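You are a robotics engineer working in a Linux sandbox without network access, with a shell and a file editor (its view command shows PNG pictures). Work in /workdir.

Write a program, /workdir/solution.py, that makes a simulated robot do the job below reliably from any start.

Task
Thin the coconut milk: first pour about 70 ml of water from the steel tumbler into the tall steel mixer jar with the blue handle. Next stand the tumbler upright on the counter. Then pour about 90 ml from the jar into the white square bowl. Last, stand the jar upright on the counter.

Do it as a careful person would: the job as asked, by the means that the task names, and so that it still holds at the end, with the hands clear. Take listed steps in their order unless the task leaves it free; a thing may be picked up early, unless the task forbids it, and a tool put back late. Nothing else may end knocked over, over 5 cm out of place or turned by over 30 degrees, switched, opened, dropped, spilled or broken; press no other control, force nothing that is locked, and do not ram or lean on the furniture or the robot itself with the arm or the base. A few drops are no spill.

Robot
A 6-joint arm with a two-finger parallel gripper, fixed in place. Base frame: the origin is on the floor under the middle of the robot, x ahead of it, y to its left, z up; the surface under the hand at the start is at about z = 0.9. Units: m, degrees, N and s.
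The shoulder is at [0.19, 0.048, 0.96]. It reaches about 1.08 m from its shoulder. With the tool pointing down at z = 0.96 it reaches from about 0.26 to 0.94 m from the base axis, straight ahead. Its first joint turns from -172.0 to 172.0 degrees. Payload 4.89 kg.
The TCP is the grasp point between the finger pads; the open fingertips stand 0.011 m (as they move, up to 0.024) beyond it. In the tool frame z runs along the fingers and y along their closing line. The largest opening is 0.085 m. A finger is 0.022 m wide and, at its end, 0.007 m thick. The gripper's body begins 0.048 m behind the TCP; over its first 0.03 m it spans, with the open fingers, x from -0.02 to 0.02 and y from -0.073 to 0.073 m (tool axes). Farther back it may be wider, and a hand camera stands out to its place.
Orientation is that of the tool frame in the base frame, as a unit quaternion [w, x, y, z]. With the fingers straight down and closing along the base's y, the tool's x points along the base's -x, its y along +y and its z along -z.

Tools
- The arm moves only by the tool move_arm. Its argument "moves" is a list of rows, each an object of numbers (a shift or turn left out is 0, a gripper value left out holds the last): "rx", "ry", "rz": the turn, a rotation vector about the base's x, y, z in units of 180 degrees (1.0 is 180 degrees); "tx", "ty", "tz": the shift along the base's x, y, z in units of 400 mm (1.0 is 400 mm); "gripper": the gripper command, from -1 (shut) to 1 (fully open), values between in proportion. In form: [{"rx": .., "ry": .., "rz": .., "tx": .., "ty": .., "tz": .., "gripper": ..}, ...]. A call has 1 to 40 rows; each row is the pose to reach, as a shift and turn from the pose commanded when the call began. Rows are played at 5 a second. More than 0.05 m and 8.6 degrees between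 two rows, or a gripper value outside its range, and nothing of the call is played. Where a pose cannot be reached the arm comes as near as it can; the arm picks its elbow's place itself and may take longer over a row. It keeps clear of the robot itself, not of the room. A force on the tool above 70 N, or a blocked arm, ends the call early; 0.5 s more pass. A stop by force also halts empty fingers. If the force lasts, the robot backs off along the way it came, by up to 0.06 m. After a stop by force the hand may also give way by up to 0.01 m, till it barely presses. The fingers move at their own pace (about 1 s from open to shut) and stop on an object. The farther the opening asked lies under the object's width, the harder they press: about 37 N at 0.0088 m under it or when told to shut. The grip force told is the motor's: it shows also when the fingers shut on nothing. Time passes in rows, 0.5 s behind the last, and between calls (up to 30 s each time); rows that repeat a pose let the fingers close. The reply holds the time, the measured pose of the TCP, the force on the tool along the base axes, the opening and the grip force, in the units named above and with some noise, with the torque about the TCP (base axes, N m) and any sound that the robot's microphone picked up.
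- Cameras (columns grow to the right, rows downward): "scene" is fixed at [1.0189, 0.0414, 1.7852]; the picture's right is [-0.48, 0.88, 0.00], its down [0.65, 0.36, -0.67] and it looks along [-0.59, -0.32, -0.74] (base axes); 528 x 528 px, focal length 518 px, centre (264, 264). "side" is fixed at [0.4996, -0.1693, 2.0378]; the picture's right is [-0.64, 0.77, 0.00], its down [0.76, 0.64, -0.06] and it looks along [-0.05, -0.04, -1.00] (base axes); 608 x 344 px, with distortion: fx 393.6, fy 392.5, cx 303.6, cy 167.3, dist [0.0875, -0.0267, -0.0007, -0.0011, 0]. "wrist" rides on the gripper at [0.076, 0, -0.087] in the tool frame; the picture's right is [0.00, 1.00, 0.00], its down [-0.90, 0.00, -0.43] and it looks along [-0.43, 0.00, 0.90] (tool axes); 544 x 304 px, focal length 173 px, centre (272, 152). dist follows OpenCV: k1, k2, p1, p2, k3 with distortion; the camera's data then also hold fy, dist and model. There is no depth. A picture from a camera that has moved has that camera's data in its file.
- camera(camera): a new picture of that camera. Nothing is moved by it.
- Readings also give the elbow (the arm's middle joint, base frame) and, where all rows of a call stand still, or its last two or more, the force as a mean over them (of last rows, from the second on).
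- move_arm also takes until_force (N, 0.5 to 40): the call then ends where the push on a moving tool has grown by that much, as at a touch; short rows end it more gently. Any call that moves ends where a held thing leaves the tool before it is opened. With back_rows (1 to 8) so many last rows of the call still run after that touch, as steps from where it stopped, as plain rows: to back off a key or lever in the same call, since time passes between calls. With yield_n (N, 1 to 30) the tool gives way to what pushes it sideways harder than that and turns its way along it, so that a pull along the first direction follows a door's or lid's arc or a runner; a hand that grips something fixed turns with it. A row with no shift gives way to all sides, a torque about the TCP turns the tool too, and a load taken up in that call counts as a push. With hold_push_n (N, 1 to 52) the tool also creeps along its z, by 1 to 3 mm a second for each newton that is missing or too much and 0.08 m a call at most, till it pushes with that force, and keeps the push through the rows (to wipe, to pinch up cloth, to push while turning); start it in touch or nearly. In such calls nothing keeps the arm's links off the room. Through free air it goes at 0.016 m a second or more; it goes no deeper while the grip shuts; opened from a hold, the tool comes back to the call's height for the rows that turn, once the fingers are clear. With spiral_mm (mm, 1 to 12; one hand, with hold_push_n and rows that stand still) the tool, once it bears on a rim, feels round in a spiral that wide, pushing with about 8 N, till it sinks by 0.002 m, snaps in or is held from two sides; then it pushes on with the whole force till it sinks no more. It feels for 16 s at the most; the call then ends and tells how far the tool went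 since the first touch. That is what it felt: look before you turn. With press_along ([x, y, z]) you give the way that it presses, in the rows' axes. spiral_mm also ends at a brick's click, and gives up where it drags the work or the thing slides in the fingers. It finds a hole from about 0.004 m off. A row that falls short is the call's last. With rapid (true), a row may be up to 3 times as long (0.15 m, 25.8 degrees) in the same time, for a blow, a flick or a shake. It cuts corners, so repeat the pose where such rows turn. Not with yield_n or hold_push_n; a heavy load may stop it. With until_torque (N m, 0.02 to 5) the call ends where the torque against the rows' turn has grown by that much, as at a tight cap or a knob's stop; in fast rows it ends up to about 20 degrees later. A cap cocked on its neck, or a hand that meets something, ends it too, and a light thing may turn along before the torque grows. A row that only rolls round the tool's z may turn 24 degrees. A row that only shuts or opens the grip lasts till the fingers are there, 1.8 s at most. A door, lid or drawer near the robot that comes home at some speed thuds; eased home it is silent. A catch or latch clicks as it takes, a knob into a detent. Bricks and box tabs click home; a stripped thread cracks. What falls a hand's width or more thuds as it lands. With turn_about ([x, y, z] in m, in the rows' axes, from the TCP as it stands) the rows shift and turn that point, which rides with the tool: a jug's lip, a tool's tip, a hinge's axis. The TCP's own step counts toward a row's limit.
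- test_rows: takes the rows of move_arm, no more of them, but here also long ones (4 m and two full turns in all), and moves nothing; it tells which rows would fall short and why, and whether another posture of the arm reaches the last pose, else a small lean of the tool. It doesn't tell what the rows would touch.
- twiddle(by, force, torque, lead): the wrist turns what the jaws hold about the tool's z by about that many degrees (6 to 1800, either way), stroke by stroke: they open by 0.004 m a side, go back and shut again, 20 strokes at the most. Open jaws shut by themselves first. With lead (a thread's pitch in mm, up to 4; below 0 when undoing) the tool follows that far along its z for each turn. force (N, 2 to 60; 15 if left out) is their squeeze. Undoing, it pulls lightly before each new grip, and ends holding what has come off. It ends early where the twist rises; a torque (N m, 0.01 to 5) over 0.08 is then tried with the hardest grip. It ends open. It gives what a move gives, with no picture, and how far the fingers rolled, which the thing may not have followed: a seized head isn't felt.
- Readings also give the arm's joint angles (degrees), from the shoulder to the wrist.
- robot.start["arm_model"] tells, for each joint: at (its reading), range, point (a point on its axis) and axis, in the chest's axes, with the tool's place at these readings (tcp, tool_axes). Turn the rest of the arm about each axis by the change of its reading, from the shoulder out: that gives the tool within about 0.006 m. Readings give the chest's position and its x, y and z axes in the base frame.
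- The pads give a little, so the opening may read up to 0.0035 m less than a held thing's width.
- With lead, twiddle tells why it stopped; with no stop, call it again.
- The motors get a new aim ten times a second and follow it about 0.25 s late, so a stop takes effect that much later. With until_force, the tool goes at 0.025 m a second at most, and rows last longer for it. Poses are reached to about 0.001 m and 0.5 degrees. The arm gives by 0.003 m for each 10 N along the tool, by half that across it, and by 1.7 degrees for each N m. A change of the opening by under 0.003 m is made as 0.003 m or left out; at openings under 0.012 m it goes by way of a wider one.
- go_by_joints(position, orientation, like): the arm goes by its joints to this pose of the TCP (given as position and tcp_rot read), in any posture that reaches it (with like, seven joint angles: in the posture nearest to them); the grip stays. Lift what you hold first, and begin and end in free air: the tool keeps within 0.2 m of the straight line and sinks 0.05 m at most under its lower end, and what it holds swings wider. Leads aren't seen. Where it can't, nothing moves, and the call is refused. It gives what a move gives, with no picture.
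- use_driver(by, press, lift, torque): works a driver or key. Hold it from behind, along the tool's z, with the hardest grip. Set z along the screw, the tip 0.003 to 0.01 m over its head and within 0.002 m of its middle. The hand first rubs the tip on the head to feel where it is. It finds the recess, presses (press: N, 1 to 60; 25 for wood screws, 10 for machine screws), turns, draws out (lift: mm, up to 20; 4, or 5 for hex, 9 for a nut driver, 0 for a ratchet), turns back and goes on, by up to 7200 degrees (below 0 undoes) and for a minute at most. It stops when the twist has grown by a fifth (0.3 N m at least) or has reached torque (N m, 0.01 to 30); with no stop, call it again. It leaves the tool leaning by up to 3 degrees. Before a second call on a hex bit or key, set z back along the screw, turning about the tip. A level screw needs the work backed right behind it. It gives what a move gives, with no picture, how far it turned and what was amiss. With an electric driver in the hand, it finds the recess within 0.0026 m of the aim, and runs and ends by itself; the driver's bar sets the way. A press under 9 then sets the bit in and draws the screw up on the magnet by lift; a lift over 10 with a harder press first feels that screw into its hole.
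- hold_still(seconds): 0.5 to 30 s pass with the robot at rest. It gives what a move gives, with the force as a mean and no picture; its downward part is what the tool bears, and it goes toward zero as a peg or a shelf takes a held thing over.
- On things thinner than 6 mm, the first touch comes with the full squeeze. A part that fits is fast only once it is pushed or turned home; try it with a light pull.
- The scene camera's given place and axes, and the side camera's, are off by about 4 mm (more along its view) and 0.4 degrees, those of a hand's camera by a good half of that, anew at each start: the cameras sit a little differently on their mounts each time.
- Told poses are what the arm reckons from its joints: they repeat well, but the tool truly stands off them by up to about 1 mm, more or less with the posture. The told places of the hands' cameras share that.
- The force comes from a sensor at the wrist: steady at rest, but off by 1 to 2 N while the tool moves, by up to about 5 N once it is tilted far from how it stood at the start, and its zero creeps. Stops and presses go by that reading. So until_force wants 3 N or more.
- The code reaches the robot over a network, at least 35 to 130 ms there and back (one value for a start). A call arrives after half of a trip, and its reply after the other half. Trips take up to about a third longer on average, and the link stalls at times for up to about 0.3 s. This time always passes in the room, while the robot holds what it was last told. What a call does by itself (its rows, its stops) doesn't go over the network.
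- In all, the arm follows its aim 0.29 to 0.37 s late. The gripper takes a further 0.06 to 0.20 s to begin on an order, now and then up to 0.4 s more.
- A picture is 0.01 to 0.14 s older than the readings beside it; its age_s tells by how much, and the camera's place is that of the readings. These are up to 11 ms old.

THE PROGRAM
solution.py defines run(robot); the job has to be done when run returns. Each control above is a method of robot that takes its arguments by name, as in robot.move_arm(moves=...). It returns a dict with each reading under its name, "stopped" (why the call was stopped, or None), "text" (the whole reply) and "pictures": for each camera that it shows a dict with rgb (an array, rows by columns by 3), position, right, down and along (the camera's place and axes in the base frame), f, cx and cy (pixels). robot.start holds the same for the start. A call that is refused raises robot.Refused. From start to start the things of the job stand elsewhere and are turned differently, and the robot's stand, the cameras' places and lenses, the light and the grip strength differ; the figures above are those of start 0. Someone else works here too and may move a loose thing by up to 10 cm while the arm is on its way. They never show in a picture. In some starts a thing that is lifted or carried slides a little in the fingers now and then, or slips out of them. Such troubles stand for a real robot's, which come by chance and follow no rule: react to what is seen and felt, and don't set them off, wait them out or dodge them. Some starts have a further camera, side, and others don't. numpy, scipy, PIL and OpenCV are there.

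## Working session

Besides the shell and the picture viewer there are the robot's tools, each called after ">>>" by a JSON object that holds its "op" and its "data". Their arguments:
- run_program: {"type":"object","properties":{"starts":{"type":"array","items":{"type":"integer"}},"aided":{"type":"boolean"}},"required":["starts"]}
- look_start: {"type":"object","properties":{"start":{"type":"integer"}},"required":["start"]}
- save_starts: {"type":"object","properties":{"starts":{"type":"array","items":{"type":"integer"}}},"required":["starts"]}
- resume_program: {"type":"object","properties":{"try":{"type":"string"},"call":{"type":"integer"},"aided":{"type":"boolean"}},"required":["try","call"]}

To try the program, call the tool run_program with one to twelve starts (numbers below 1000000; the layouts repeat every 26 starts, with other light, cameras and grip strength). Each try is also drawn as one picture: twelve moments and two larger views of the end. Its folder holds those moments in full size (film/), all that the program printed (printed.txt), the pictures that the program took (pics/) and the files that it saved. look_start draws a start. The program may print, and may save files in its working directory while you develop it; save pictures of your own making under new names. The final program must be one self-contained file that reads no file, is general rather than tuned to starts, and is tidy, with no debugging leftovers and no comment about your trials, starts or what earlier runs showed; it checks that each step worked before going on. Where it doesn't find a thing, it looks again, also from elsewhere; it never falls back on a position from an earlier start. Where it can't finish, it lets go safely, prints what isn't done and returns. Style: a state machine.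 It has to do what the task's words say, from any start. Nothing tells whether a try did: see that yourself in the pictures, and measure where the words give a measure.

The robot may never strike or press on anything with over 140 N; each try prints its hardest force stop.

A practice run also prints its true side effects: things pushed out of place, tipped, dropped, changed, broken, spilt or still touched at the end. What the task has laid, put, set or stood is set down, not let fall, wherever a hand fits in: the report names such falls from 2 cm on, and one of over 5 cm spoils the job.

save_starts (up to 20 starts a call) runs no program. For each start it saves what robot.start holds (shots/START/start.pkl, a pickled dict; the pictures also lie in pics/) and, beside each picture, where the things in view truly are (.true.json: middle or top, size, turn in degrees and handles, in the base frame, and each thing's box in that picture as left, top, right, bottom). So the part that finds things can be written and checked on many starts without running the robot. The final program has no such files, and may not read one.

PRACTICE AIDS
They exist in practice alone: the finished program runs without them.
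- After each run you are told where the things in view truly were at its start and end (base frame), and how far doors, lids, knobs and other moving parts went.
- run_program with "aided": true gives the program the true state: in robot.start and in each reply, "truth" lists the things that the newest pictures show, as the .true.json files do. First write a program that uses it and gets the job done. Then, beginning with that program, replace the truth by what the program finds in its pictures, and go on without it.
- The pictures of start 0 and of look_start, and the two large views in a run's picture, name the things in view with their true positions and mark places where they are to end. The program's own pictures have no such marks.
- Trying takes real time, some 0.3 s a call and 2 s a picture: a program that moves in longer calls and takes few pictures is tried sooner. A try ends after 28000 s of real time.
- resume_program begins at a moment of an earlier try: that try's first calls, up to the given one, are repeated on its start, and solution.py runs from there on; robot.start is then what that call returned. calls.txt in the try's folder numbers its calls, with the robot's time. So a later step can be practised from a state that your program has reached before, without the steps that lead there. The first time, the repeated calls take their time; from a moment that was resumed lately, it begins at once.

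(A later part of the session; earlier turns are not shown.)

>>> {"op": "run_program", "data": {"starts": [42,43,44,45,46,47,48,49,50,51,70,76]}}

```text
start 42: the program ran to its end; ended at 278 s after 113 calls; force stops 0; side effects: none; picture: runs/041_start42/film.png
truly, at the start (base frame, m): steel tumbler middle [0.561, -0.802, 0.953], turned -81.0 degrees; mixer jar middle [0.564, -0.409, 1.008], turned 30.0 degrees; black granite counter top [0.85, -0.35, 0.9], turned -90.0 degrees; square bowl middle [0.791, -0.133, 0.932], turned -78.0 degrees
truly, at the end (base frame, m): steel tumbler middle [0.56, -0.803, 0.953], turned -74.0 degrees; mixer jar middle [0.566, -0.413, 1.008], turned 25.0 degrees; black granite counter top [0.85, -0.35, 0.9], turned -90.0 degrees; square bowl middle [0.791, -0.133, 0.932], turned -78.0 degrees
truly, parts that move: top right counter unit drawer slides from 0 (shut) to 475 (open) mm: 0 at the start, 0 to 0 on the way, 0 at the end; mixer speed dial turns from 0 (shut) to 105 (open) degrees: -0 at the start, -0 to -0 on the way, -0 at the end; socket switch turns from -8 (shut) to 8 (open) degrees: 8 at the start, 8 to 8 on the way, 8 at the end; second right counter unit drawer slides from 0 (shut) to 475 (open) mm: 0 at the start, 0 to 0 on the way, 0 at the end; top left counter unit drawer slides from 0 (shut) to 475 (open) mm: 0 at the start, 0 to 0 on the way, 0 at the end
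measure tumbler full 169.5 model 169.5 poured 0.0
measure tumbler full 169.5 model 101.0 poured 65.5
Poured about 66 ml from the tumbler into the jar; the tumbler stands upright.
measure jar full 515.0 model 515.0 poured 0.0
measure jar full 515.0 model 450.5 poured 64.5
measure jar full 515.0 model 426.0 poured 89.0
check_bowl jar full 511.1 model 426.0 poured 85.2
Poured about 85 ml from the jar into the bowl; the jar stands upright.

start 43: the program ran to its end; ended at 628 s after 278 calls; force stops 0; side effects: none; picture: runs/041_start43/film.png
truly, at the start (base frame, m): steel tumbler middle [0.533, -0.636, 0.953], turned -173.0 degrees; mixer jar middle [0.439, -0.117, 1.008], turned 110.0 degrees; black granite counter top [0.8, -0.3, 0.9], turned -90.0 degrees; square bowl middle [0.741, -0.083, 0.932], turned -79.0 degrees
truly, at the end (base frame, m): steel tumbler middle [0.532, -0.635, 0.953], turned 177.0 degrees; mixer jar middle [0.401, -0.122, 1.008], turned 136.0 degrees; black granite counter top [0.8, -0.3, 0.9], turned -90.0 degrees; square bowl middle [0.741, -0.083, 0.932], turned -79.0 degrees
truly, parts that move: mixer speed dial turns from 0 (shut) to 105 (open) degrees: -0 at the start, -0 to -0 on the way, -0 at the end
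measure tumbler full 178.5 model 178.5 poured 0.0
measure tumbler full 178.5 model 104.0 poured 71.5
Poured about 72 ml from the tumbler into the jar; the tumbler stands upright.
measure jar full 514.0 model 514.0 poured 0.0
measure jar full 514.0 model 494.0 poured 20.0
Setback in 'aim': the jar has slid in the fingers.
check_bowl jar full 500.0 model 494.0 poured 6.0
measure jar full 500.0 model 491.5 poured 8.5
measure jar full 500.0 model 472.0 poured 28.0
Setback in 'aim': the jar has slid in the fingers.
check_bowl jar full 502.1 model 472.0 poured 30.1
measure jar full 502.1 model 439.1 poured 63.0
measure jar full 502.1 model 432.1 poured 70.0
measure jar full 502.1 model 429.6 poured 72.5
Setback in 'aim': the jar has slid in the fingers.
check_bowl jar full 508.4 model 429.6 poured 78.8
measure jar full 508.4 model 417.4 poured 91.0
check_bowl jar full 513.0 model 417.4 poured 95.5
Poured about 96 ml from the jar into the bowl; the jar stands upright.

start 44: the program ran to its end; ended at 294 s after 120 calls; force stops 0; side effects: none; picture: runs/041_start44/film.png
truly, at the start (base frame, m): steel tumbler middle [0.601, -0.665, 0.953], turned -49.0 degrees; mixer jar middle [0.498, -0.212, 1.008], turned 157.0 degrees; black granite counter top [0.9, -0.35, 0.9], turned -90.0 degrees; square bowl middle [0.841, -0.133, 0.932], turned -79.0 degrees
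truly, at the end (base frame, m): steel tumbler middle [0.601, -0.665, 0.953], turned -54.0 degrees; mixer jar middle [0.501, -0.207, 1.008], turned 149.0 degrees; black granite counter top [0.9, -0.35, 0.9], turned -90.0 degrees; square bowl middle [0.841, -0.133, 0.932], turned -79.0 degrees
truly, parts that move: mixer speed dial turns from 0 (shut) to 105 (open) degrees: -0 at the start, -0 to -0 on the way, -0 at the end
measure tumbler full 207.5 model 207.5 poured 0.0
measure tumbler full 207.5 model 135.5 poured 69.0
Poured about 69 ml from the tumbler into the jar; the tumbler stands upright.
measure jar full 502.5 model 502.5 poured 0.0
measure jar full 502.5 model 433.5 poured 69.0
measure jar full 502.5 model 407.0 poured 95.5
check_bowl jar full 500.1 model 407.0 poured 93.0
Poured about 93 ml from the jar into the bowl; the jar stands upright.

start 45: the program ran to its end; ended at 342 s after 144 calls; force stops 0; side effects: none; picture: runs/041_start45/film.png
truly, at the start (base frame, m): steel tumbler middle [0.587, -0.701, 0.953], turned 150.0 degrees; mixer jar middle [0.614, -0.346, 1.008], turned 119.0 degrees; black granite counter top [0.9, -0.3, 0.9], turned -90.0 degrees; square bowl middle [0.841, -0.083, 0.932], turned -79.0 degrees
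truly, at the end (base frame, m): steel tumbler middle [0.587, -0.702, 0.953], turned 151.0 degrees; mixer jar middle [0.61, -0.354, 1.008], turned 125.0 degrees; black granite counter top [0.9, -0.3, 0.9], turned -90.0 degrees; square bowl middle [0.841, -0.083, 0.932], turned -79.0 degrees
truly, parts that move: socket switch turns from -8 (shut) to 8 (open) degrees: 8 at the start, 8 to 8 on the way, 8 at the end; mixer speed dial turns from 0 (shut) to 105 (open) degrees: -0 at the start, -0 to -0 on the way, -0 at the end
measure tumbler full 168.0 model 168.0 poured 0.0
measure tumbler full 168.0 model 94.5 poured 70.5
Poured about 70 ml from the tumbler into the jar; the tumbler stands upright.
measure jar full 519.0 model 519.0 poured 0.0
measure jar full 519.0 model 456.5 poured 62.5
Setback in 'measure': the arm fell short of its goal.
check_bowl jar full 519.0 model 444.0 poured 75.0
Setback in 'measure': the arm fell short of its goal.
check_bowl jar full 519.0 model 436.5 poured 82.5
Poured about 82 ml from the jar into the bowl; the jar stands upright.

start 46: the program ran to its end; ended at 302 s after 124 calls; force stops 0; side effects: none; picture: runs/041_start46/film.png
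truly, at the start (base frame, m): steel tumbler middle [0.514, -0.516, 0.953], turned 119.0 degrees; mixer jar middle [0.451, -0.261, 1.008], turned 116.0 degrees; black granite counter top [0.85, -0.3, 0.9], turned -90.0 degrees; square bowl middle [0.791, -0.083, 0.932], turned -79.0 degrees
truly, at the end (base frame, m): steel tumbler middle [0.514, -0.516, 0.953], turned 119.0 degrees; mixer jar middle [0.451, -0.262, 1.008], turned 119.0 degrees; black granite counter top [0.85, -0.3, 0.9], turned -90.0 degrees; square bowl middle [0.791, -0.083, 0.932], turned -79.0 degrees
truly, parts that move: mixer speed dial turns from 0 (shut) to 105 (open) degrees: -0 at the start, -0 to -0 on the way, -0 at the end
measure tumbler full 191.0 model 191.0 poured 0.0
measure tumbler full 191.0 model 120.5 poured 67.5
Poured about 68 ml from the tumbler into the jar; the tumbler stands upright.
measure jar full 511.0 model 511.0 poured 0.0
measure jar full 511.0 model 449.5 poured 61.5
measure jar full 511.0 model 431.0 poured 80.0
measure jar full 511.0 model 421.5 poured 89.5
check_bowl jar full 509.9 model 421.5 poured 88.5
Poured about 88 ml from the jar into the bowl; the jar stands upright.

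start 47: the program ran to its end; ended at 254 s after 112 calls; force stops 0; side effects: none; picture: runs/041_start47/film.png
truly, at the start (base frame, m): steel tumbler middle [0.419, -0.724, 0.953], turned -98.0 degrees; mixer jar middle [0.422, -0.405, 1.008], turned -119.0 degrees; black granite counter top [0.8, -0.35, 0.9], turned -90.0 degrees; square bowl middle [0.741, -0.133, 0.932], turned -79.0 degrees
truly, at the end (base frame, m): steel tumbler middle [0.418, -0.723, 0.953], turned -93.0 degrees; mixer jar middle [0.422, -0.406, 1.008], turned -120.0 degrees; black granite counter top [0.8, -0.35, 0.9], turned -90.0 degrees; square bowl middle [0.741, -0.133, 0.932], turned -79.0 degrees
truly, parts that move: top right counter unit drawer slides from 0 (shut) to 475 (open) mm: 0 at the start, 0 to 0 on the way, 0 at the end; second right counter unit drawer slides from 0 (shut) to 475 (open) mm: 0 at the start, 0 to 0 on the way, 0 at the end; mixer reset button slides from 0 (shut) to 3 (open) mm: -0 at the start, -0 to -0 on the way, -0 at the end
measure tumbler full 207.5 model 207.5 poured 0.0
measure tumbler full 207.5 model 135.0 poured 69.5
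Poured about 70 ml from the tumbler into the jar; the tumbler stands upright.
measure jar full 513.0 model 513.0 poured 0.0
measure jar full 513.0 model 442.5 poured 70.5
measure jar full 513.0 model 427.5 poured 85.5
check_bowl jar full 510.9 model 427.5 poured 83.4
Poured about 83 ml from the jar into the bowl; the jar stands upright.

start 48: the program ran to its end; ended at 304 s after 124 calls; force stops 0; side effects: none; picture: runs/041_start48/film.png
truly, at the start (base frame, m): steel tumbler middle [0.488, -0.851, 0.953], turned 61.0 degrees; mixer jar middle [0.507, -0.385, 1.008], turned 155.0 degrees; black granite counter top [0.85, -0.4, 0.9], turned -90.0 degrees; square bowl middle [0.791, -0.183, 0.932], turned -79.0 degrees
truly, at the end (base frame, m): steel tumbler middle [0.488, -0.851, 0.953], turned 71.0 degrees; mixer jar middle [0.51, -0.382, 1.008], turned 148.0 degrees; black granite counter top [0.85, -0.4, 0.9], turned -90.0 degrees; square bowl middle [0.791, -0.183, 0.932], turned -79.0 degrees
truly, parts that move: socket switch turns from -8 (shut) to 8 (open) degrees: 8 at the start, 8 to 8 on the way, 8 at the end; top right counter unit drawer slides from 0 (shut) to 475 (open) mm: 0 at the start, 0 to 0 on the way, 0 at the end; mixer speed dial turns from 0 (shut) to 105 (open) degrees: -0 at the start, -0 to -0 on the way, -0 at the end; mixer reset button slides from 0 (shut) to 3 (open) mm: -0 at the start, -0 to -0 on the way, -0 at the end
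measure tumbler full 203.0 model 203.0 poured 0.0
measure tumbler full 203.0 model 131.0 poured 69.0
Poured about 69 ml from the tumbler into the jar; the tumbler stands upright.
measure jar full 515.5 model 515.5 poured 0.0
measure jar full 515.5 model 462.5 poured 53.0
measure jar full 515.5 model 433.0 poured 82.5
measure jar full 515.5 model 408.5 poured 107.0
check_bowl jar full 508.5 model 408.5 poured 100.0
Poured about 100 ml from the jar into the bowl; the jar stands upright.

start 49: the program ran to its end; ended at 293 s after 122 calls; force stops 0; side effects: none; picture: runs/041_start49/film.png
truly, at the start (base frame, m): steel tumbler middle [0.405, -0.707, 0.953], turned 63.0 degrees; mixer jar middle [0.54, -0.611, 1.008], turned -89.0 degrees; black granite counter top [0.85, -0.4, 0.9], turned -90.0 degrees; square bowl middle [0.791, -0.183, 0.932], turned -79.0 degrees
truly, at the end (base frame, m): steel tumbler middle [0.405, -0.706, 0.953], turned 57.0 degrees; mixer jar middle [0.54, -0.611, 1.008], turned -90.0 degrees; black granite counter top [0.85, -0.4, 0.9], turned -90.0 degrees; square bowl middle [0.791, -0.183, 0.932], turned -79.0 degrees
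truly, parts that move: top right counter unit drawer slides from 0 (shut) to 475 (open) mm: 0 at the start, 0 to 0 on the way, 0 at the end; second right counter unit drawer slides from 0 (shut) to 475 (open) mm: 0 at the start, 0 to 0 on the way, 0 at the end; mixer speed dial turns from 0 (shut) to 105 (open) degrees: -0 at the start, -0 to -0 on the way, -0 at the end; mixer reset button slides from 0 (shut) to 3 (open) mm: -0 at the start, -0 to -0 on the way, -0 at the end
measure tumbler full 148.0 model 148.0 poured 0.0
measure tumbler full 148.0 model 72.5 poured 72.5
Poured about 72 ml from the tumbler into the jar; the tumbler stands upright.
measure jar full 509.0 model 509.0 poured 0.0
measure jar full 509.0 model 440.0 poured 69.0
measure jar full 509.0 model 433.0 poured 76.0
measure jar full 509.0 model 422.0 poured 87.0
check_bowl jar full 513.9 model 422.0 poured 91.9
Poured about 92 ml from the jar into the bowl; the jar stands upright.

start 50: the program ran to its end; ended at 316 s after 124 calls; force stops 0; side effects: none; picture: runs/041_start50/film.png
truly, at the start (base frame, m): steel tumbler middle [0.624, -0.786, 0.953], turned 43.0 degrees; mixer jar middle [0.468, -0.272, 1.008], turned 129.0 degrees; black granite counter top [0.85, -0.4, 0.9], turned -90.0 degrees; square bowl middle [0.791, -0.183, 0.932], turned -79.0 degrees
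truly, at the end (base frame, m): steel tumbler middle [0.624, -0.785, 0.953], turned 38.0 degrees; mixer jar middle [0.468, -0.27, 1.008], turned 127.0 degrees; black granite counter top [0.85, -0.4, 0.9], turned -90.0 degrees; square bowl middle [0.791, -0.183, 0.932], turned -79.0 degrees
truly, parts that move: mixer speed dial turns from 0 (shut) to 105 (open) degrees: -0 at the start, -0 to -0 on the way, -0 at the end; mixer reset button slides from 0 (shut) to 3 (open) mm: -0 at the start, -0 to -0 on the way, -0 at the end; mixer coupler turns from 0 (shut) to 360 (open) degrees: -0 at the start, -0 to -0 on the way, -0 at the end; socket switch turns from -8 (shut) to 8 (open) degrees: 8 at the start, 8 to 8 on the way, 8 at the end; kitchen scale tare button slides from 0 (shut) to 2 (open) mm: -0 at the start, -0 to -0 on the way, -0 at the end
measure tumbler full 191.0 model 191.0 poured 0.0
measure tumbler full 191.0 model 120.5 poured 67.5
Poured about 68 ml from the tumbler into the jar; the tumbler stands upright.
measure jar full 519.0 model 519.0 poured 0.0
measure jar full 519.0 model 454.5 poured 64.5
measure jar full 519.0 model 437.0 poured 82.0
measure jar full 519.0 model 430.0 poured 89.0
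check_bowl jar full 519.0 model 430.0 poured 89.0
Poured about 89 ml from the jar into the bowl; the jar stands upright.

start 51: the program ran to its end; ended at 318 s after 131 calls; force stops 0; side effects: none; picture: runs/041_start51/film.png
truly, at the start (base frame, m): steel tumbler middle [0.65, -0.583, 0.953], turned 9.0 degrees; mixer jar middle [0.511, -0.399, 1.008], turned -14.0 degrees; black granite counter top [0.85, -0.35, 0.9], turned -90.0 degrees; square bowl middle [0.791, -0.133, 0.932], turned -79.0 degrees
truly, at the end (base frame, m): steel tumbler middle [0.649, -0.584, 0.953], turned 1.0 degrees; mixer jar middle [0.51, -0.403, 1.008], turned -20.0 degrees; black granite counter top [0.85, -0.35, 0.9], turned -90.0 degrees; square bowl middle [0.791, -0.133, 0.932], turned -79.0 degrees
truly, parts that move: mixer speed dial turns from 0 (shut) to 105 (open) degrees: -0 at the start, -0 to -0 on the way, -0 at the end; mixer coupler turns from 0 (shut) to 360 (open) degrees: -0 at the start, -0 to -0 on the way, -0 at the end; mixer reset button slides from 0 (shut) to 3 (open) mm: -0 at the start, -0 to -0 on the way, -0 at the end; top right counter unit drawer slides from 0 (shut) to 475 (open) mm: 0 at the start, 0 to 0 on the way, 0 at the end; second right counter unit drawer slides from 0 (shut) to 475 (open) mm: 0 at the start, 0 to 0 on the way, 0 at the end
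measure tumbler full 168.0 model 168.0 poured 0.0
measure tumbler full 168.0 model 100.5 poured 64.5
measure tumbler full 168.0 model 99.0 poured 66.0
Poured about 66 ml from the tumbler into the jar; the tumbler stands upright.
measure jar full 515.0 model 515.0 poured 0.0
measure jar full 515.0 model 446.5 poured 68.5
measure jar full 515.0 model 422.5 poured 92.5
check_bowl jar full 506.2 model 422.5 poured 83.8
Poured about 84 ml from the jar into the bowl; the jar stands upright.

start 70: the program ran to its end; ended at 280 s after 112 calls; force stops 0; side effects: none; picture: runs/041_start70/film.png
truly, at the start (base frame, m): steel tumbler middle [0.601, -0.665, 0.953], turned -49.0 degrees; mixer jar middle [0.498, -0.212, 1.008], turned 157.0 degrees; black granite counter top [0.9, -0.35, 0.9], turned -90.0 degrees; square bowl middle [0.841, -0.133, 0.932], turned -79.0 degrees
truly, at the end (base frame, m): steel tumbler middle [0.601, -0.664, 0.953], turned -49.0 degrees; mixer jar middle [0.5, -0.211, 1.008], turned 154.0 degrees; black granite counter top [0.9, -0.35, 0.9], turned -90.0 degrees; square bowl middle [0.841, -0.133, 0.932], turned -79.0 degrees
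truly, parts that move: mixer speed dial turns from 0 (shut) to 105 (open) degrees: -0 at the start, -0 to -0 on the way, -0 at the end
measure tumbler full 198.0 model 198.0 poured 0.0
measure tumbler full 198.0 model 128.0 poured 67.0
Poured about 67 ml from the tumbler into the jar; the tumbler stands upright.
measure jar full 502.0 model 502.0 poured 0.0
measure jar full 502.0 model 432.0 poured 70.0
measure jar full 502.0 model 409.0 poured 93.0
check_bowl jar full 503.4 model 409.0 poured 94.4
Poured about 94 ml from the jar into the bowl; the jar stands upright.

start 76: the program ran to its end; ended at 383 s after 155 calls; force stops 0; side effects: none; picture: runs/041_start76/film.png
truly, at the start (base frame, m): steel tumbler middle [0.624, -0.786, 0.953], turned 43.0 degrees; mixer jar middle [0.468, -0.272, 1.008], turned 129.0 degrees; black granite counter top [0.85, -0.4, 0.9], turned -90.0 degrees; square bowl middle [0.791, -0.183, 0.932], turned -79.0 degrees
truly, at the end (base frame, m): steel tumbler middle [0.624, -0.786, 0.953], turned 44.0 degrees; mixer jar middle [0.469, -0.274, 1.008], turned 121.0 degrees; black granite counter top [0.85, -0.4, 0.9], turned -90.0 degrees; square bowl middle [0.791, -0.183, 0.932], turned -79.0 degrees
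truly, parts that move: mixer speed dial turns from 0 (shut) to 105 (open) degrees: -0 at the start, -0 to -0 on the way, -0 at the end; socket switch turns from -8 (shut) to 8 (open) degrees: 8 at the start, 8 to 8 on the way, 8 at the end
measure tumbler full 162.0 model 162.0 poured 0.0
measure tumbler full 162.0 model 91.5 poured 67.5
Poured about 68 ml from the tumbler into the jar; the tumbler stands upright.
measure jar full 507.5 model 507.5 poured 0.0
measure jar full 507.5 model 447.5 poured 60.0
Setback in 'aim': the jar has slid in the fingers.
check_bowl jar full 506.1 model 447.5 poured 58.6
measure jar full 506.1 model 423.1 poured 83.0
measure jar full 506.1 model 412.1 poured 94.0
check_bowl jar full 506.1 model 412.1 poured 94.0
Poured about 94 ml from the jar into the bowl; the jar stands upright.
```

```bash
cd /workdir; grep -v SLOW runs/041_start45/log.txt | awk '/review/ {f=1} f' | grep -v "measure *#.*follow" | cut -c1-175
```

```text
 121.9 review         done cpu 0.0 
 129.7 inspect        #21 sight bowl moved 3.0 sup 0.73 [ 0.8407 -0.0824  0.958 ] mount [-1.1805 -2.4112  0.0548] [0. 0. 0.]
 129.7 inspect        done cpu 0.9 
 129.7 plan           done cpu 0.3 az 434 yaw 344
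 136.6 reach          #22 sight jar moved 1.9 sup 0.55 [ 0.6248 -0.3659  1.115 ] mount [-0.07   -2.312   0.1572] [0. 0. 0.]
 139.3 reach          #23 sight jar moved 0.4 sup 0.37 [ 0.6248 -0.3663  1.115 ] mount [-0.0264 -2.1734 -0.0218] [0. 0. 0.]
 139.3 reach          done cpu 1.8 
 142.2 grasp          done cpu 0.0 
 145.7 lift           #24 follow sup 0.48 d [ 0.8  7.  -5.2] [-2.29  2.61 -0.7 ] tilt 3.48 gap 0.0043 30.3 F [0.2, 0.2, -12.5]
 145.7 lift           #24 follow sup 0.48 d [ 0.8  7.  -5.2] [-2.29  2.61 -0.7 ] tilt 3.48 gap 0.0043 30.3 F [0.2, 0.2, -12.5]
 145.7 lift           done cpu 2.8 
 154.2 carry          #25 follow sup 0.45 d [ 1.  -1.4  0.9] [-0.4   0.07 -0.  ] tilt 0.40 gap 0.0043 30.7 F [0.1, 0.1, -12.2]
 154.2 carry          #25 follow sup 0.43 d [ 1.7  5.6 -4.2] [-2.66  2.79  0.  ] tilt 0.42 gap 0.0043 30.7 F [0.1, 0.1, -12.2]
 154.2 carry          search bowl [(0.89, [0.842, -0.086]), (0.65, [0.844, -0.085]), (0.59, [0.847, -0.09]), (0.25, [0.837, -0.061])]
 154.2 carry          done cpu 4.2 
 161.4 measure        #28 shore jar 519.0 ml sup 0.69
 161.4 measure        #29 shore jar 518.5 ml sup 0.68
 161.4 measure        #30 shore jar 519.5 ml sup 0.68
 161.4 measure        done cpu 8.4 full 519.0 model 519.0 poured 0.0
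 176.7 aim            #31 follow sup 0.56 d [-0.3  2.1  3.3] [-5.13 -3.3  -0.48] tilt 49.83 gap 0.0036 29.8 F [-1.3, -0.3, -12.1]
 176.7 aim            #31 follow sup 0.55 d [ 1.2  7.8 -1.6] [-7.5  -0.76 -0.57] tilt 49.80 gap 0.0036 29.8 F [-1.3, -0.3, -12.1]
 176.7 aim            #31 misses free 0.04 sup 0.74 [ 0.001 -0.004  0.   ]
 181.2 aim            done cpu 2.3 
 181.2 tip            schedule content 519.0 missing 90.0 from 52.9 brim 59.9 [60.67 62.17 62.77 62.92 55.82]
 183.4 tip            #32 follow sup 0.57 d [-1.1  0.   0.2] [-0.19 -0.15  0.  ] tilt 60.52 gap 0.004 29.8 F [-1.4, -1.1, -12.1]
 187.1 tip            #33 follow sup 0.56 d [-1.5 -0.2  1.1] [-0.14  0.   -0.  ] tilt 62.25 gap 0.004 30.0 F [-1.5, -1.1, -12.0]
 190.7 tip            #34 follow sup 0.56 d [-0.9  0.2  0.5] [-0.07 -0.12 -0.  ] tilt 62.69 gap 0.004 29.5 F [-1.4, -1.0, -12.0]
 196.4 tip            done cpu 4.7 full 519.0 model 450.6 poured 0.0
 206.2 measure        #35 shore jar 458.0 ml sup 0.71
 206.2 measure        #36 shore jar 456.0 ml sup 0.72
 206.2 measure        #37 shore jar 456.5 ml sup 0.74
 206.2 measure        done cpu 7.6 full 519.0 model 456.5 poured 62.5
 220.6 aim            #38 follow sup 0.58 d [0.8 0.6 1.8] [ 0.92 -0.85 -0.  ] tilt 54.07 gap 0.004 30.1 F [-1.0, -0.8, -11.5]
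 220.6 aim            #38 follow sup 0.54 d [ 1.1  9.2 -2.3] [-7.95 -0.7  -0.87] tilt 54.07 gap 0.004 30.1 F [-1.0, -0.8, -11.5]
 220.6 aim            #38 misses free 0.06 sup 0.81 [ 0.001 -0.001  0.   ]
 224.7 aim            done cpu 2.8 
 224.7 tip            schedule content 456.5 missing 27.5 from 54.9 brim 61.9 [64.39 55.82]
 230.0 tip            done cpu 0.2 full 519.0 model 435.6 poured 62.5
 235.9 measure        TROUBLE the arm fell short of its goal
 235.9 recover        done cpu 0.0 
 245.0 bring_back     done cpu 0.0 
 245.0 set_down       #39 follow sup 0.46 d [-1.3  9.6 -4.6] [-7.35 -0.1  -0.31] tilt 7.35 gap 0.004 30.0 F [-0.2, 0.6, -11.2]
 245.0 set_down       #39 follow sup 0.46 d [-1.3  9.6 -4.6] [-7.35 -0.1  -0.31] tilt 7.35 gap 0.004 30.0 F [-0.2, 0.6, -11.2]
 251.0 set_down       done cpu 2.5 landed dz -1.1 F [0.4, -0.8, -7.8]
 254.5 release        done cpu 0.0 
 254.5 check_standing #40 sight jar moved 2.2 sup 0.57 [ 0.6238 -0.3682  1.115 ] mount [-0.0822 -2.3118  0.2009] [0. 0. 0.]
 254.5 check_standing done cpu 0.8 
 259.7 check_bowl     #41 sight bowl moved 1.4 sup 0.69 [ 0.8417 -0.0832  0.958 ] mount [-0.1019 -2.3375  0.2047] [0. 0. 0.]
 259.7 check_bowl     #41 shore bowl 75.0 ml sup 0.93
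 259.7 check_bowl     done cpu 0.9 full 519.0 model 444.0 poured 75.0
 259.7 review         done cpu 0.0 
 265.0 inspect        #42 sight jar moved 2.8 sup 0.84 [ 0.6254 -0.3705  1.115 ] mount [-0.2382 -2.3306  0.5818] [0. 0. 0.]
 265.0 inspect        done cpu 0.7 
 265.0 plan           done cpu 0.4 az 434 yaw 347
 269.5 reach          #43 sight jar moved 2.3 sup 0.55 [ 0.6241 -0.3686  1.115 ] mount [-0.3655 -2.2887  0.7173] [0. 0. 0.]
 272.3 reach          #44 sight jar moved 0.5 sup 0.36 [ 0.6236 -0.3687  1.115 ] mount [-0.3331 -2.1494  0.5541] [0. 0. 0.]
 272.3 reach          done cpu 1.7 
 275.1 grasp          done cpu 0.0 
 278.6 lift           #45 follow sup 0.46 d [ 2.   6.7 -6.7] [-2.12  2.77 -0.72] tilt 3.49 gap 0.0043 30.2 F [0.1, 0.5, -11.4]
 278.6 lift           #45 follow sup 0.46 d [ 2.   6.7 -6.7] [-2.12  2.77 -0.72] tilt 3.49 gap 0.0043 30.2 F [0.1, 0.5, -11.4]
 278.6 lift           done cpu 2.7 
 287.8 carry          #46 follow sup 0.43 d [-0.2 -1.9  0.2] [-0.09 -0.23 -0.5 ] tilt 0.25 gap 0.0043 30.6 F [-0.2, -0.1, -10.7]
 287.8 carry          #46 follow sup 0.39 d [ 1.7  4.8 -6.4] [-2.21  2.57  0.  ] tilt 0.23 gap 0.0043 30.6 F [-0.2, -0.1, -10.7]
 287.8 carry          search bowl [(1.1, [0.842, -0.086]), (1.1, [0.842, -0.086]), (0.54, [0.862, -0.081]), (0.21, [0.759, -0.093])]
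 287.8 carry          done cpu 4.1 
 299.6 aim            #49 follow sup 0.56 d [-0.7  1.7  2.7] [-4.98 -2.73 -0.48] tilt 52.78 gap 0.004 30.5 F [-0.9, -0.7, -11.5]
 299.6 aim            #49 follow sup 0.53 d [ 1.1  6.6 -3.6] [-7.27  0.03  0.  ] tilt 52.87 gap 0.004 30.5 F [-0.9, -0.7, -11.5]
 299.6 aim            #49 misses free 0.05 sup 0.81 [ 0.001 -0.003  0.   ]
 303.6 aim            done cpu 2.6 
 303.6 tip            schedule content 444.0 missing 15.0 from 55.3 brim 62.3 [64.13 55.82]
 307.9 tip            done cpu 0.1 full 519.0 model 432.6 poured 75.0
 313.4 measure        TROUBLE the arm fell short of its goal
 313.4 recover        done cpu 0.0 
 320.5 bring_back     done cpu 0.0 
 320.5 set_down       #50 follow sup 0.46 d [-2.7  7.9 -5.6] [-6.48 -0.28 -0.61] tilt 6.49 gap 0.004 29.9 F [0.3, 0.4, -10.9]
 320.5 set_down       #50 follow sup 0.46 d [-2.7  7.9 -5.6] [-6.48 -0.28 -0.61] tilt 6.49 gap 0.004 29.9 F [0.3, 0.4, -10.9]
 326.8 set_down       done cpu 2.6 landed dz -2.2 F [0.3, -0.2, -8.2]
 331.1 release        done cpu 0.0 
 331.1 check_standing #51 sight jar moved 3.6 sup 0.58 [ 0.623  -0.3722  1.115 ] mount [-0.3492 -2.1961  0.6282] [0. 0. 0.]
 331.1 check_standing done cpu 0.9 
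 336.2 check_bowl     #52 sight bowl moved 0.3 sup 0.75 [ 0.8415 -0.0833  0.958 ] mount [-0.3475 -2.181   0.5864] [0. 0. 0.]
 336.2 check_bowl     #52 shore bowl 82.5 ml sup 0.96
 336.2 check_bowl     done cpu 1.0 full 519.0 model 436.5 poured 82.5
 336.2 review         done cpu 0.0 
 342.0 retire         done cpu 0.0 
```

```bash
cd /workdir && grep -v SLOW runs/041_start43/log.txt | awk '/review/ {f=1} f' | grep -v "measure *#\|done cpu [0-9.]* $" | cut -c1-150
```

```text
 122.0 inspect        #21 sight bowl moved 1.9 sup 0.88 [ 0.7411 -0.0823  0.958 ] mount [-0.5366 -1.9349 -1.147 ] [0. 0. 0.]
 122.0 plan           done cpu 0.4 az 413 yaw 335
 128.9 reach          #22 sight jar moved 3.3 sup 0.57 [ 0.4476 -0.1369  1.115 ] mount [ 0.2313 -1.8944 -0.8735] [0. 0. 0.]
 131.5 reach          #23 sight jar moved 0.3 sup 0.39 [ 0.4474 -0.1371  1.115 ] mount [ 0.2655 -1.7902 -1.0687] [0. 0. 0.]
 137.7 lift           #24 follow sup 0.47 d [ 0.5  6.2 -5.8] [-1.03  3.28  0.  ] tilt 3.44 gap 0.0048 18.9 F [0.3, -0.4, -13.3]
 137.7 lift           #24 follow sup 0.47 d [ 0.5  6.2 -5.8] [-1.03  3.28  0.  ] tilt 3.44 gap 0.0048 18.9 F [0.3, -0.4, -13.3]
 145.3 carry          #25 follow sup 0.47 d [ 1.8 -0.  -7.3] [ 0.24  1.85 -0.51] tilt 1.87 gap 0.0058 19.3 F [0.0, 0.4, -12.2]
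 145.3 carry          #25 follow sup 0.42 d [  2.    6.  -13.4] [-0.7   4.98  0.52] tilt 1.72 gap 0.0058 19.3 F [0.0, 0.4, -12.2]
 145.3 carry          search bowl [(0.71, [0.743, -0.081]), (0.64, [0.743, -0.081]), (0.16, [0.662, -0.089]), (0.13, [0.756, 0.009])]
 151.9 measure        done cpu 9.3 full 514.0 model 514.0 poured 0.0
 167.5 aim            #31 follow sup 0.47 d [-2.   0.2  7.9] [-0.87 -6.29 -0.09] tilt 46.80 gap 0.0029 16.0 F [0.3, -0.9, -13.0]
 167.5 aim            #31 follow sup 0.52 d [ 0.5  6.2 -5.4] [-1.32 -1.26 -0.  ] tilt 46.73 gap 0.0029 16.0 F [0.3, -0.9, -13.0]
 167.5 aim            #31 misses free 0.11 sup 0.78 [-0.001  0.     0.   ]
 171.7 tip            schedule content 514.0 missing 90.0 from 53.1 brim 60.1 [60.83 62.34 62.94 63.09 55.99]
 174.8 tip            #32 follow sup 0.58 d [-0.7  0.9  0.9] [ 0.05 -1.36  0.  ] tilt 59.47 gap 0.0038 17.2 F [0.8, -0.8, -14.5]
 178.3 tip            #33 follow sup 0.57 d [-1.2  1.   2.2] [-0.22 -2.24 -0.  ] tilt 60.85 gap 0.0045 17.7 F [0.2, -0.9, -14.2]
 182.0 tip            #34 follow sup 0.57 d [-0.3  0.5  1.2] [-0.14 -3.54  0.  ] tilt 60.97 gap 0.0048 18.1 F [0.8, -0.6, -14.0]
 182.0 tip            done cpu 4.8 full 514.0 model 0.0 poured 0.0
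 194.2 measure        done cpu 8.4 full 514.0 model 494.0 poured 20.0
 208.7 aim            #38 follow sup 0.51 d [-0.2 -0.8 -2.5] [-0.83 -4.13 -0.25] tilt 49.58 gap 0.0032 16.2 F [0.4, -1.4, -12.8]
 208.7 aim            #38 follow sup 0.48 d [  2.4   6.6 -14.4] [-3.12 -1.52 -0.16] tilt 49.25 gap 0.0032 16.2 F [0.4, -1.4, -12.8]
 208.7 aim            TROUBLE the jar has slid in the fingers
 221.7 set_down       #39 follow sup 0.52 d [ -0.3   0.6 -19.8] [-1.53  9.48 -0.76] tilt 9.60 gap 0.0064 19.7 F [1.0, -0.9, -12.1]
 221.7 set_down       #39 follow sup 0.47 d [  1.7   6.3 -33.3] [-4.23  8.43 -0.39] tilt 9.72 gap 0.0064 19.7 F [1.0, -0.9, -12.1]
 227.4 set_down       done cpu 2.6 landed dz 3.4 F [0.2, -0.8, -10.5]
 230.9 check_standing #40 sight jar moved 7.2 sup 0.51 [ 0.4402 -0.1369  1.115 ] mount [ 0.1616 -1.9268 -0.7656] [0. 0. 0.]
 236.0 check_bowl     #41 sight bowl moved 0.8 sup 0.74 [ 0.7418 -0.0827  0.958 ] mount [ 0.1708 -1.8964 -0.8522] [0. 0. 0.]
 236.0 check_bowl     #41 shore bowl 0.0 ml sup 0.84
 236.0 check_bowl     done cpu 1.0 full 500.0 model 494.0 poured 6.0
 240.9 inspect        #42 sight jar moved 3.2 sup 0.79 [ 0.442  -0.1396  1.115 ] mount [ 0.0833 -1.8794 -0.461 ] [0. 0. 0.]
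 240.9 plan           done cpu 0.4 az 413 yaw 343
 245.2 reach          #43 sight jar moved 3.1 sup 0.60 [ 0.4403 -0.137   1.115 ] mount [-0.0322 -1.7891 -0.3106] [0. 0. 0.]
 247.9 reach          #44 sight jar moved 0.3 sup 0.40 [ 0.4405 -0.1372  1.115 ] mount [-0.017  -1.7232 -0.4164] [0. 0. 0.]
 254.1 lift           #45 follow sup 0.50 d [ 1.9  6.9 -7.1] [-1.13  3.21 -0.37] tilt 3.40 gap 0.0048 18.3 F [0.1, -0.5, -12.1]
 254.1 lift           #45 follow sup 0.50 d [ 1.9  6.9 -7.1] [-1.13  3.21 -0.37] tilt 3.40 gap 0.0048 18.3 F [0.1, -0.5, -12.1]
 261.4 carry          #46 follow sup 0.45 d [ 0.2 -1.3 -1. ] [0.15 1.37 0.58] tilt 1.38 gap 0.0058 18.9 F [0.3, -0.1, -11.8]
 261.4 carry          #46 follow sup 0.43 d [ 2.3  5.4 -8.4] [-1.36  4.8   0.55] tilt 1.61 gap 0.0058 18.9 F [0.3, -0.1, -11.8]
 261.4 carry          search bowl [(0.72, [0.743, -0.081]), (0.7, [0.743, -0.081]), (0.18, [0.738, -0.008]), (0.17, [0.657, -0.084])]
 271.7 aim            #49 follow sup 0.54 d [-2.1 -0.3  1. ] [-0.74 -5.38 -0.  ] tilt 48.33 gap 0.0029 15.7 F [-0.3, -0.8, -13.2]
 271.7 aim            #49 follow sup 0.54 d [ 0.2  5.4 -7. ] [-1.69 -0.89 -0.28] tilt 48.24 gap 0.0029 15.7 F [-0.3, -0.8, -13.2]
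 271.7 aim            #49 misses free 0.11 sup 0.92 [-0.002  0.     0.   ]
 275.8 tip            schedule content 494.0 missing 84.0 from 53.7 brim 60.7 [61.43 62.88 63.46 63.6  56.46]
 278.8 tip            #50 follow sup 0.59 d [-1.1  0.1  2.2] [-0.09 -1.92 -0.  ] tilt 59.51 gap 0.0038 17.4 F [0.2, -1.1, -13.2]
 282.3 tip            #51 follow sup 0.59 d [-1.8 -0.1  2.3] [-0.2 -2.5  0. ] tilt 61.43 gap 0.0045 17.5 F [0.4, -1.4, -13.5]
 282.3 tip            done cpu 3.0 full 500.0 model 0.0 poured 6.0
 294.4 measure        done cpu 8.5 full 500.0 model 491.5 poured 8.5
 308.7 aim            #55 follow sup 0.54 d [-3.1 -0.5  5. ] [-0.41 -4.39  0.  ] tilt 49.39 gap 0.0029 16.1 F [0.1, -0.4, -13.6]
 308.7 aim            #55 follow sup 0.55 d [-0.9  5.4 -7. ] [-2.24 -1.31 -0.27] tilt 49.19 gap 0.0029 16.1 F [0.1, -0.4, -13.6]
 308.7 aim            #55 misses free 0.12 sup 0.83 [-0.002  0.     0.   ]
 313.3 tip            schedule content 491.5 missing 81.5 from 53.8 brim 60.8 [61.49 62.91 63.47 63.61 56.46]
 315.4 tip            #56 follow sup 0.59 d [-1.1  0.   1.7] [-0.23 -2.06 -0.  ] tilt 59.43 gap 0.0045 17.9 F [0.8, -0.6, -14.0]
 318.9 tip            #57 follow sup 0.57 d [-0.4  0.1  2.7] [-0.42 -2.43  0.  ] tilt 61.61 gap 0.0048 18.3 F [1.1, -1.1, -13.9]
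 322.3 tip            #58 follow sup 0.57 d [-1.8  0.2  2.8] [-0.21 -3.02 -0.25] tilt 62.30 gap 0.0051 17.9 F [0.7, -1.0, -13.5]
 322.3 tip            done cpu 4.0 full 500.0 model 0.0 poured 8.5
 334.1 measure        done cpu 7.9 full 500.0 model 472.0 poured 28.0
 348.8 aim            #62 follow sup 0.49 d [-2.   0.8  3.4] [-0.99 -4.9   0.01] tilt 49.51 gap 0.0029 15.3 F [0.9, -0.5, -13.6]
 348.8 aim            #62 follow sup 0.48 d [ -0.6   5.6 -13. ] [-3.87 -1.17 -0.27] tilt 49.63 gap 0.0029 15.3 F [0.9, -0.5, -13.6]
 348.8 aim            TROUBLE the jar has slid in the fingers
 362.4 set_down       #63 follow sup 0.53 d [  2.9   0.9 -14.5] [-1.16  8.08 -0.  ] tilt 8.17 gap 0.0061 19.3 F [1.1, -1.0, -12.3]
 362.4 set_down       #63 follow sup 0.50 d [  3.1   5.5 -27.9] [-5.19  6.78 -0.28] tilt 8.16 gap 0.0061 19.3 F [1.1, -1.0, -12.3]
 368.5 set_down       done cpu 2.6 landed dz 1.8 F [-0.4, -1.6, -5.6]
 371.9 check_standing #64 sight jar moved 1.2 sup 0.52 [ 0.4395 -0.1378  1.115 ] mount [-0.0537 -1.7688 -0.3162] [0. 0. 0.]
 377.0 check_bowl     #65 sight bowl moved 0.5 sup 0.94 [ 0.7413 -0.0829  0.958 ] mount [-0.0491 -1.7536 -0.3706] [0. 0. 0.]
 377.0 check_bowl     #65 shore bowl 31.0 ml sup 1.11
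 377.0 check_bowl     done cpu 0.9 full 502.1 model 472.0 poured 30.1
 381.9 inspect        #66 sight jar moved 2.7 sup 0.85 [ 0.4411 -0.14    1.115 ] mount [-0.088  -1.7562 -0.1404] [0. 0. 0.]
 381.9 plan           done cpu 0.5 az 413 yaw 349
 385.9 reach          #67 sight jar moved 2.6 sup 0.57 [ 0.4393 -0.1381  1.115 ] mount [-0.1479 -1.7182 -0.046 ] [0. 0. 0.]
 388.5 reach          #68 sight jar moved 0.1 sup 0.36 [ 0.4394 -0.138   1.115 ] mount [-0.1361 -1.6467 -0.1463] [0. 0. 0.]
 394.7 lift           #69 follow sup 0.51 d [ 1.5  6.1 -6.9] [-0.77  3.74  0.04] tilt 3.82 gap 0.0045 17.3 F [-0.4, 0.2, -12.4]
 394.7 lift           #69 follow sup 0.51 d [ 1.5  6.1 -6.9] [-0.77  3.74  0.04] tilt 3.82 gap 0.0045 17.3 F [-0.4, 0.2, -12.4]
 401.5 carry          #70 follow sup 0.45 d [ 0.8 -1.1 -0.7] [ 0.18  1.32 -0.  ] tilt 1.34 gap 0.0051 18.5 F [0.4, -0.8, -11.6]
 401.5 carry          #70 follow sup 0.42 d [ 2.8  5.  -8. ] [-0.66  4.84  0.03] tilt 1.10 gap 0.0051 18.5 F [0.4, -0.8, -11.6]
 401.5 carry          search bowl [(0.8, [0.743, -0.081]), (0.8, [0.743, -0.081]), (0.37, [0.764, -0.077]), (0.2, [0.657, -0.084])]
 411.9 aim            #73 follow sup 0.49 d [-2.6  2.   5.7] [-3.24 -5.88 -0.69] tilt 48.63 gap 0.0029 16.1 F [0.6, -0.7, -13.5]
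 411.9 aim            #73 follow sup 0.50 d [-0.   7.1 -1.4] [-3.88 -0.6  -0.29] tilt 48.84 gap 0.0029 16.1 F [0.6, -0.7, -13.5]
 411.9 aim            #73 misses free 0.07 sup 0.75 [-0.001 -0.004  0.   ]
 415.6 tip            schedule content 472.0 missing 59.9 from 54.4 brim 61.4 [61.97 63.09 63.54 63.65 56.39]
 418.6 tip            #74 follow sup 0.56 d [-0.7 -0.5  0.7] [-0.27 -0.66 -0.  ] tilt 61.31 gap 0.0032 17.0 F [1.0, -0.9, -13.6]
 422.1 tip            #75 follow sup 0.55 d [ 0.9 -0.1 -1.1] [-0.23 -1.6  -0.  ] tilt 61.85 gap 0.0035 16.8 F [0.7, -0.5, -13.5]
 425.5 tip            #76 follow sup 0.54 d [-0.8 -0.2  1.5] [-0.4  -0.87 -0.  ] tilt 63.72 gap 0.0035 16.7 F [0.7, -0.7, -13.4]
 431.2 tip            done cpu 4.2 full 502.1 model 426.5 poured 30.1
 441.3 measure        done cpu 7.0 full 502.1 model 439.1 poured 63.0
 455.7 aim            #80 follow sup 0.53 d [-1.1  1.3  2.8] [-0.41 -3.   -0.36] tilt 52.49 gap 0.0029 16.3 F [0.1, -0.9, -13.1]
 455.7 aim            #80 follow sup 0.53 d [ 0.2  6.4 -2.3] [-4.74 -1.01 -0.56] tilt 52.40 gap 0.0029 16.3 F [0.1, -0.9, -13.1]
 455.7 aim            #80 misses free 0.08 sup 0.89 [-0.001 -0.005  0.   ]
 459.1 tip            schedule content 439.1 missing 27.0 from 55.5 brim 62.5 [65.09 56.39]
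 463.3 tip            done cpu 0.1 full 502.1 model 418.6 poured 63.0
 472.6 measure        done cpu 7.1 full 502.1 model 432.1 poured 70.0
 486.1 aim            #84 follow sup 0.56 d [ 0.7  1.7 -1.3] [-0.94 -2.87  0.  ] tilt 52.86 gap 0.0032 15.8 F [1.1, -0.1, -13.0]
 486.1 aim            #84 follow sup 0.55 d [ 1.2  6.4 -7.8] [-5.81 -1.24 -0.  ] tilt 52.72 gap 0.0032 15.8 F [1.1, -0.1, -13.0]
 486.1 aim            #84 misses free 0.11 sup 0.90 [-0.002 -0.001  0.   ]
 489.6 tip            schedule content 432.1 missing 20.0 from 55.7 brim 62.7 [65.21 56.39]
 493.9 tip            done cpu 0.1 full 502.1 model 416.9 poured 70.0
 504.0 measure        done cpu 7.2 full 502.1 model 429.6 poured 72.5
 518.4 aim            #88 follow sup 0.38 d [3.7 3.9 2.5] [ -4.91 -10.16  -1.26] tilt 45.88 gap 0.0038 16.8 F [1.1, -0.5, -13.0]
 518.4 aim            #88 follow sup 0.35 d [  3.    6.8 -23.8] [-9.27 -7.31 -0.61] tilt 43.72 gap 0.0038 16.8 F [1.1, -0.5, -13.0]
 518.4 aim            TROUBLE the jar has slid in the fingers
 530.6 set_down       #89 follow sup 0.36 d [  0.2   1.7 -20.2] [-5.15  1.62 -0.01] tilt 5.40 gap 0.0045 17.8 F [0.7, -0.9, -11.8]
 530.6 set_down       #89 follow sup 0.47 d [  2.    3.1 -30.2] [-11.3   4.3  -0.8] tilt 9.56 gap 0.0045 17.8 F [0.7, -0.9, -11.8]
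 535.6 set_down       done cpu 2.3 landed dz 10.9 F [-0.1, -0.4, -10.6]
 539.0 check_standing #90 sight jar moved 22.2 sup 0.59 [ 0.4173 -0.1364  1.115 ] mount [-0.1684 -1.6709 -0.0402] [0. 0. 0.]
 541.1 check_standing #91 sight jar moved 2.3 sup 0.87 [ 0.4188 -0.1381  1.115 ] mount [-0.1584 -1.6999  0.0941] [0. 0. 0.]
 545.3 check_bowl     #92 sight bowl moved 0.4 sup 0.74 [ 0.741 -0.083  0.958] mount [-0.1585 -1.6838  0.0367] [0. 0. 0.]
 545.3 check_bowl     #92 shore bowl 81.5 ml sup 1.00
 545.3 check_bowl     done cpu 0.9 full 508.4 model 429.6 poured 78.8
 550.5 inspect        #93 sight jar moved 0.2 sup 0.85 [ 0.4189 -0.1382  1.115 ] mount [-0.1506 -1.7079  0.148 ] [0. 0. 0.]
 550.5 plan           done cpu 0.3 az 413 yaw 356
 554.0 reach          #94 sight jar moved 2.7 sup 0.57 [ 0.4169 -0.1364  1.115 ] mount [-0.1884 -1.681   0.1917] [0. 0. 0.]
 556.6 reach          #95 sight jar moved 0.2 sup 0.39 [ 0.4169 -0.1362  1.115 ] mount [-0.1779 -1.6176  0.1137] [0. 0. 0.]
 562.8 lift           #96 follow sup 0.49 d [ 2.2  5.9 -5.3] [-1.64  2.32 -0.31] tilt 2.84 gap 0.0045 17.9 F [0.2, -0.6, -11.3]
 562.8 lift           #96 follow sup 0.49 d [ 2.2  5.9 -5.3] [-1.64  2.32 -0.31] tilt 2.84 gap 0.0045 17.9 F [0.2, -0.6, -11.3]
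 569.0 carry          #97 follow sup 0.44 d [-0.1 -2.3 -0.9] [ 0.2   0.98 -1.02] tilt 1.00 gap 0.0048 18.7 F [0.4, -0.5, -11.7]
 569.0 carry          #97 follow sup 0.44 d [ 2.2  3.6 -6.4] [-1.35  3.23 -0.  ] tilt 0.95 gap 0.0048 18.7 F [0.4, -0.5, -11.7]
 569.0 carry          search bowl [(0.83, [0.743, -0.081]), (0.82, [0.743, -0.081]), (0.45, [0.762, -0.077]), (0.2, [0.629, -0.013])]
 579.1 aim            #100 follow sup 0.53 d [-1.8  1.1  5.7] [-2.34 -4.46 -0.  ] tilt 51.38 gap 0.0035 16.1 F [0.0, -0.8, -13.0]
 579.1 aim            #100 follow sup 0.56 d [ 0.6  4.8 -0.3] [-3.8  -1.09 -0.  ] tilt 51.39 gap 0.0035 16.1 F [0.0, -0.8, -13.0]
 579.1 aim            #100 misses free 0.07 sup 0.88 [-0.001 -0.003  0.   ]
 583.5 tip            schedule content 429.6 missing 11.2 from 55.8 brim 62.8 [64.97 56.18]
 587.7 tip            done cpu 0.1 full 508.4 model 421.1 poured 78.8
 597.8 measure        done cpu 7.0 full 508.4 model 417.4 poured 91.0
 608.7 set_down       #104 follow sup 0.53 d [ 0.8  2.5 -5.8] [-0.78  1.31 -0.  ] tilt 1.52 gap 0.0048 17.8 F [0.4, -1.4, -11.4]
 608.7 set_down       #104 follow sup 0.50 d [  2.    6.3 -11.3] [-4.9   2.79 -0.41] tilt 1.50 gap 0.0048 17.8 F [0.4, -1.4, -11.4]
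 614.6 set_down       done cpu 2.5 landed dz -2.4 F [0.0, -0.9, -9.5]
 618.1 check_standing #105 sight jar moved 0.7 sup 0.59 [ 0.4168 -0.1369  1.115 ] mount [-0.1857 -1.6299  0.1375] [0. 0. 0.]
 623.4 check_bowl     #106 sight bowl moved 0.1 sup 0.75 [ 0.7411 -0.0831  0.958 ] mount [-0.1913 -1.6227  0.0923] [0. 0. 0.]
 623.4 check_bowl     #106 shore bowl 97.5 ml sup 1.00
 623.4 check_bowl     done cpu 0.9 full 513.0 model 417.4 poured 95.5
```

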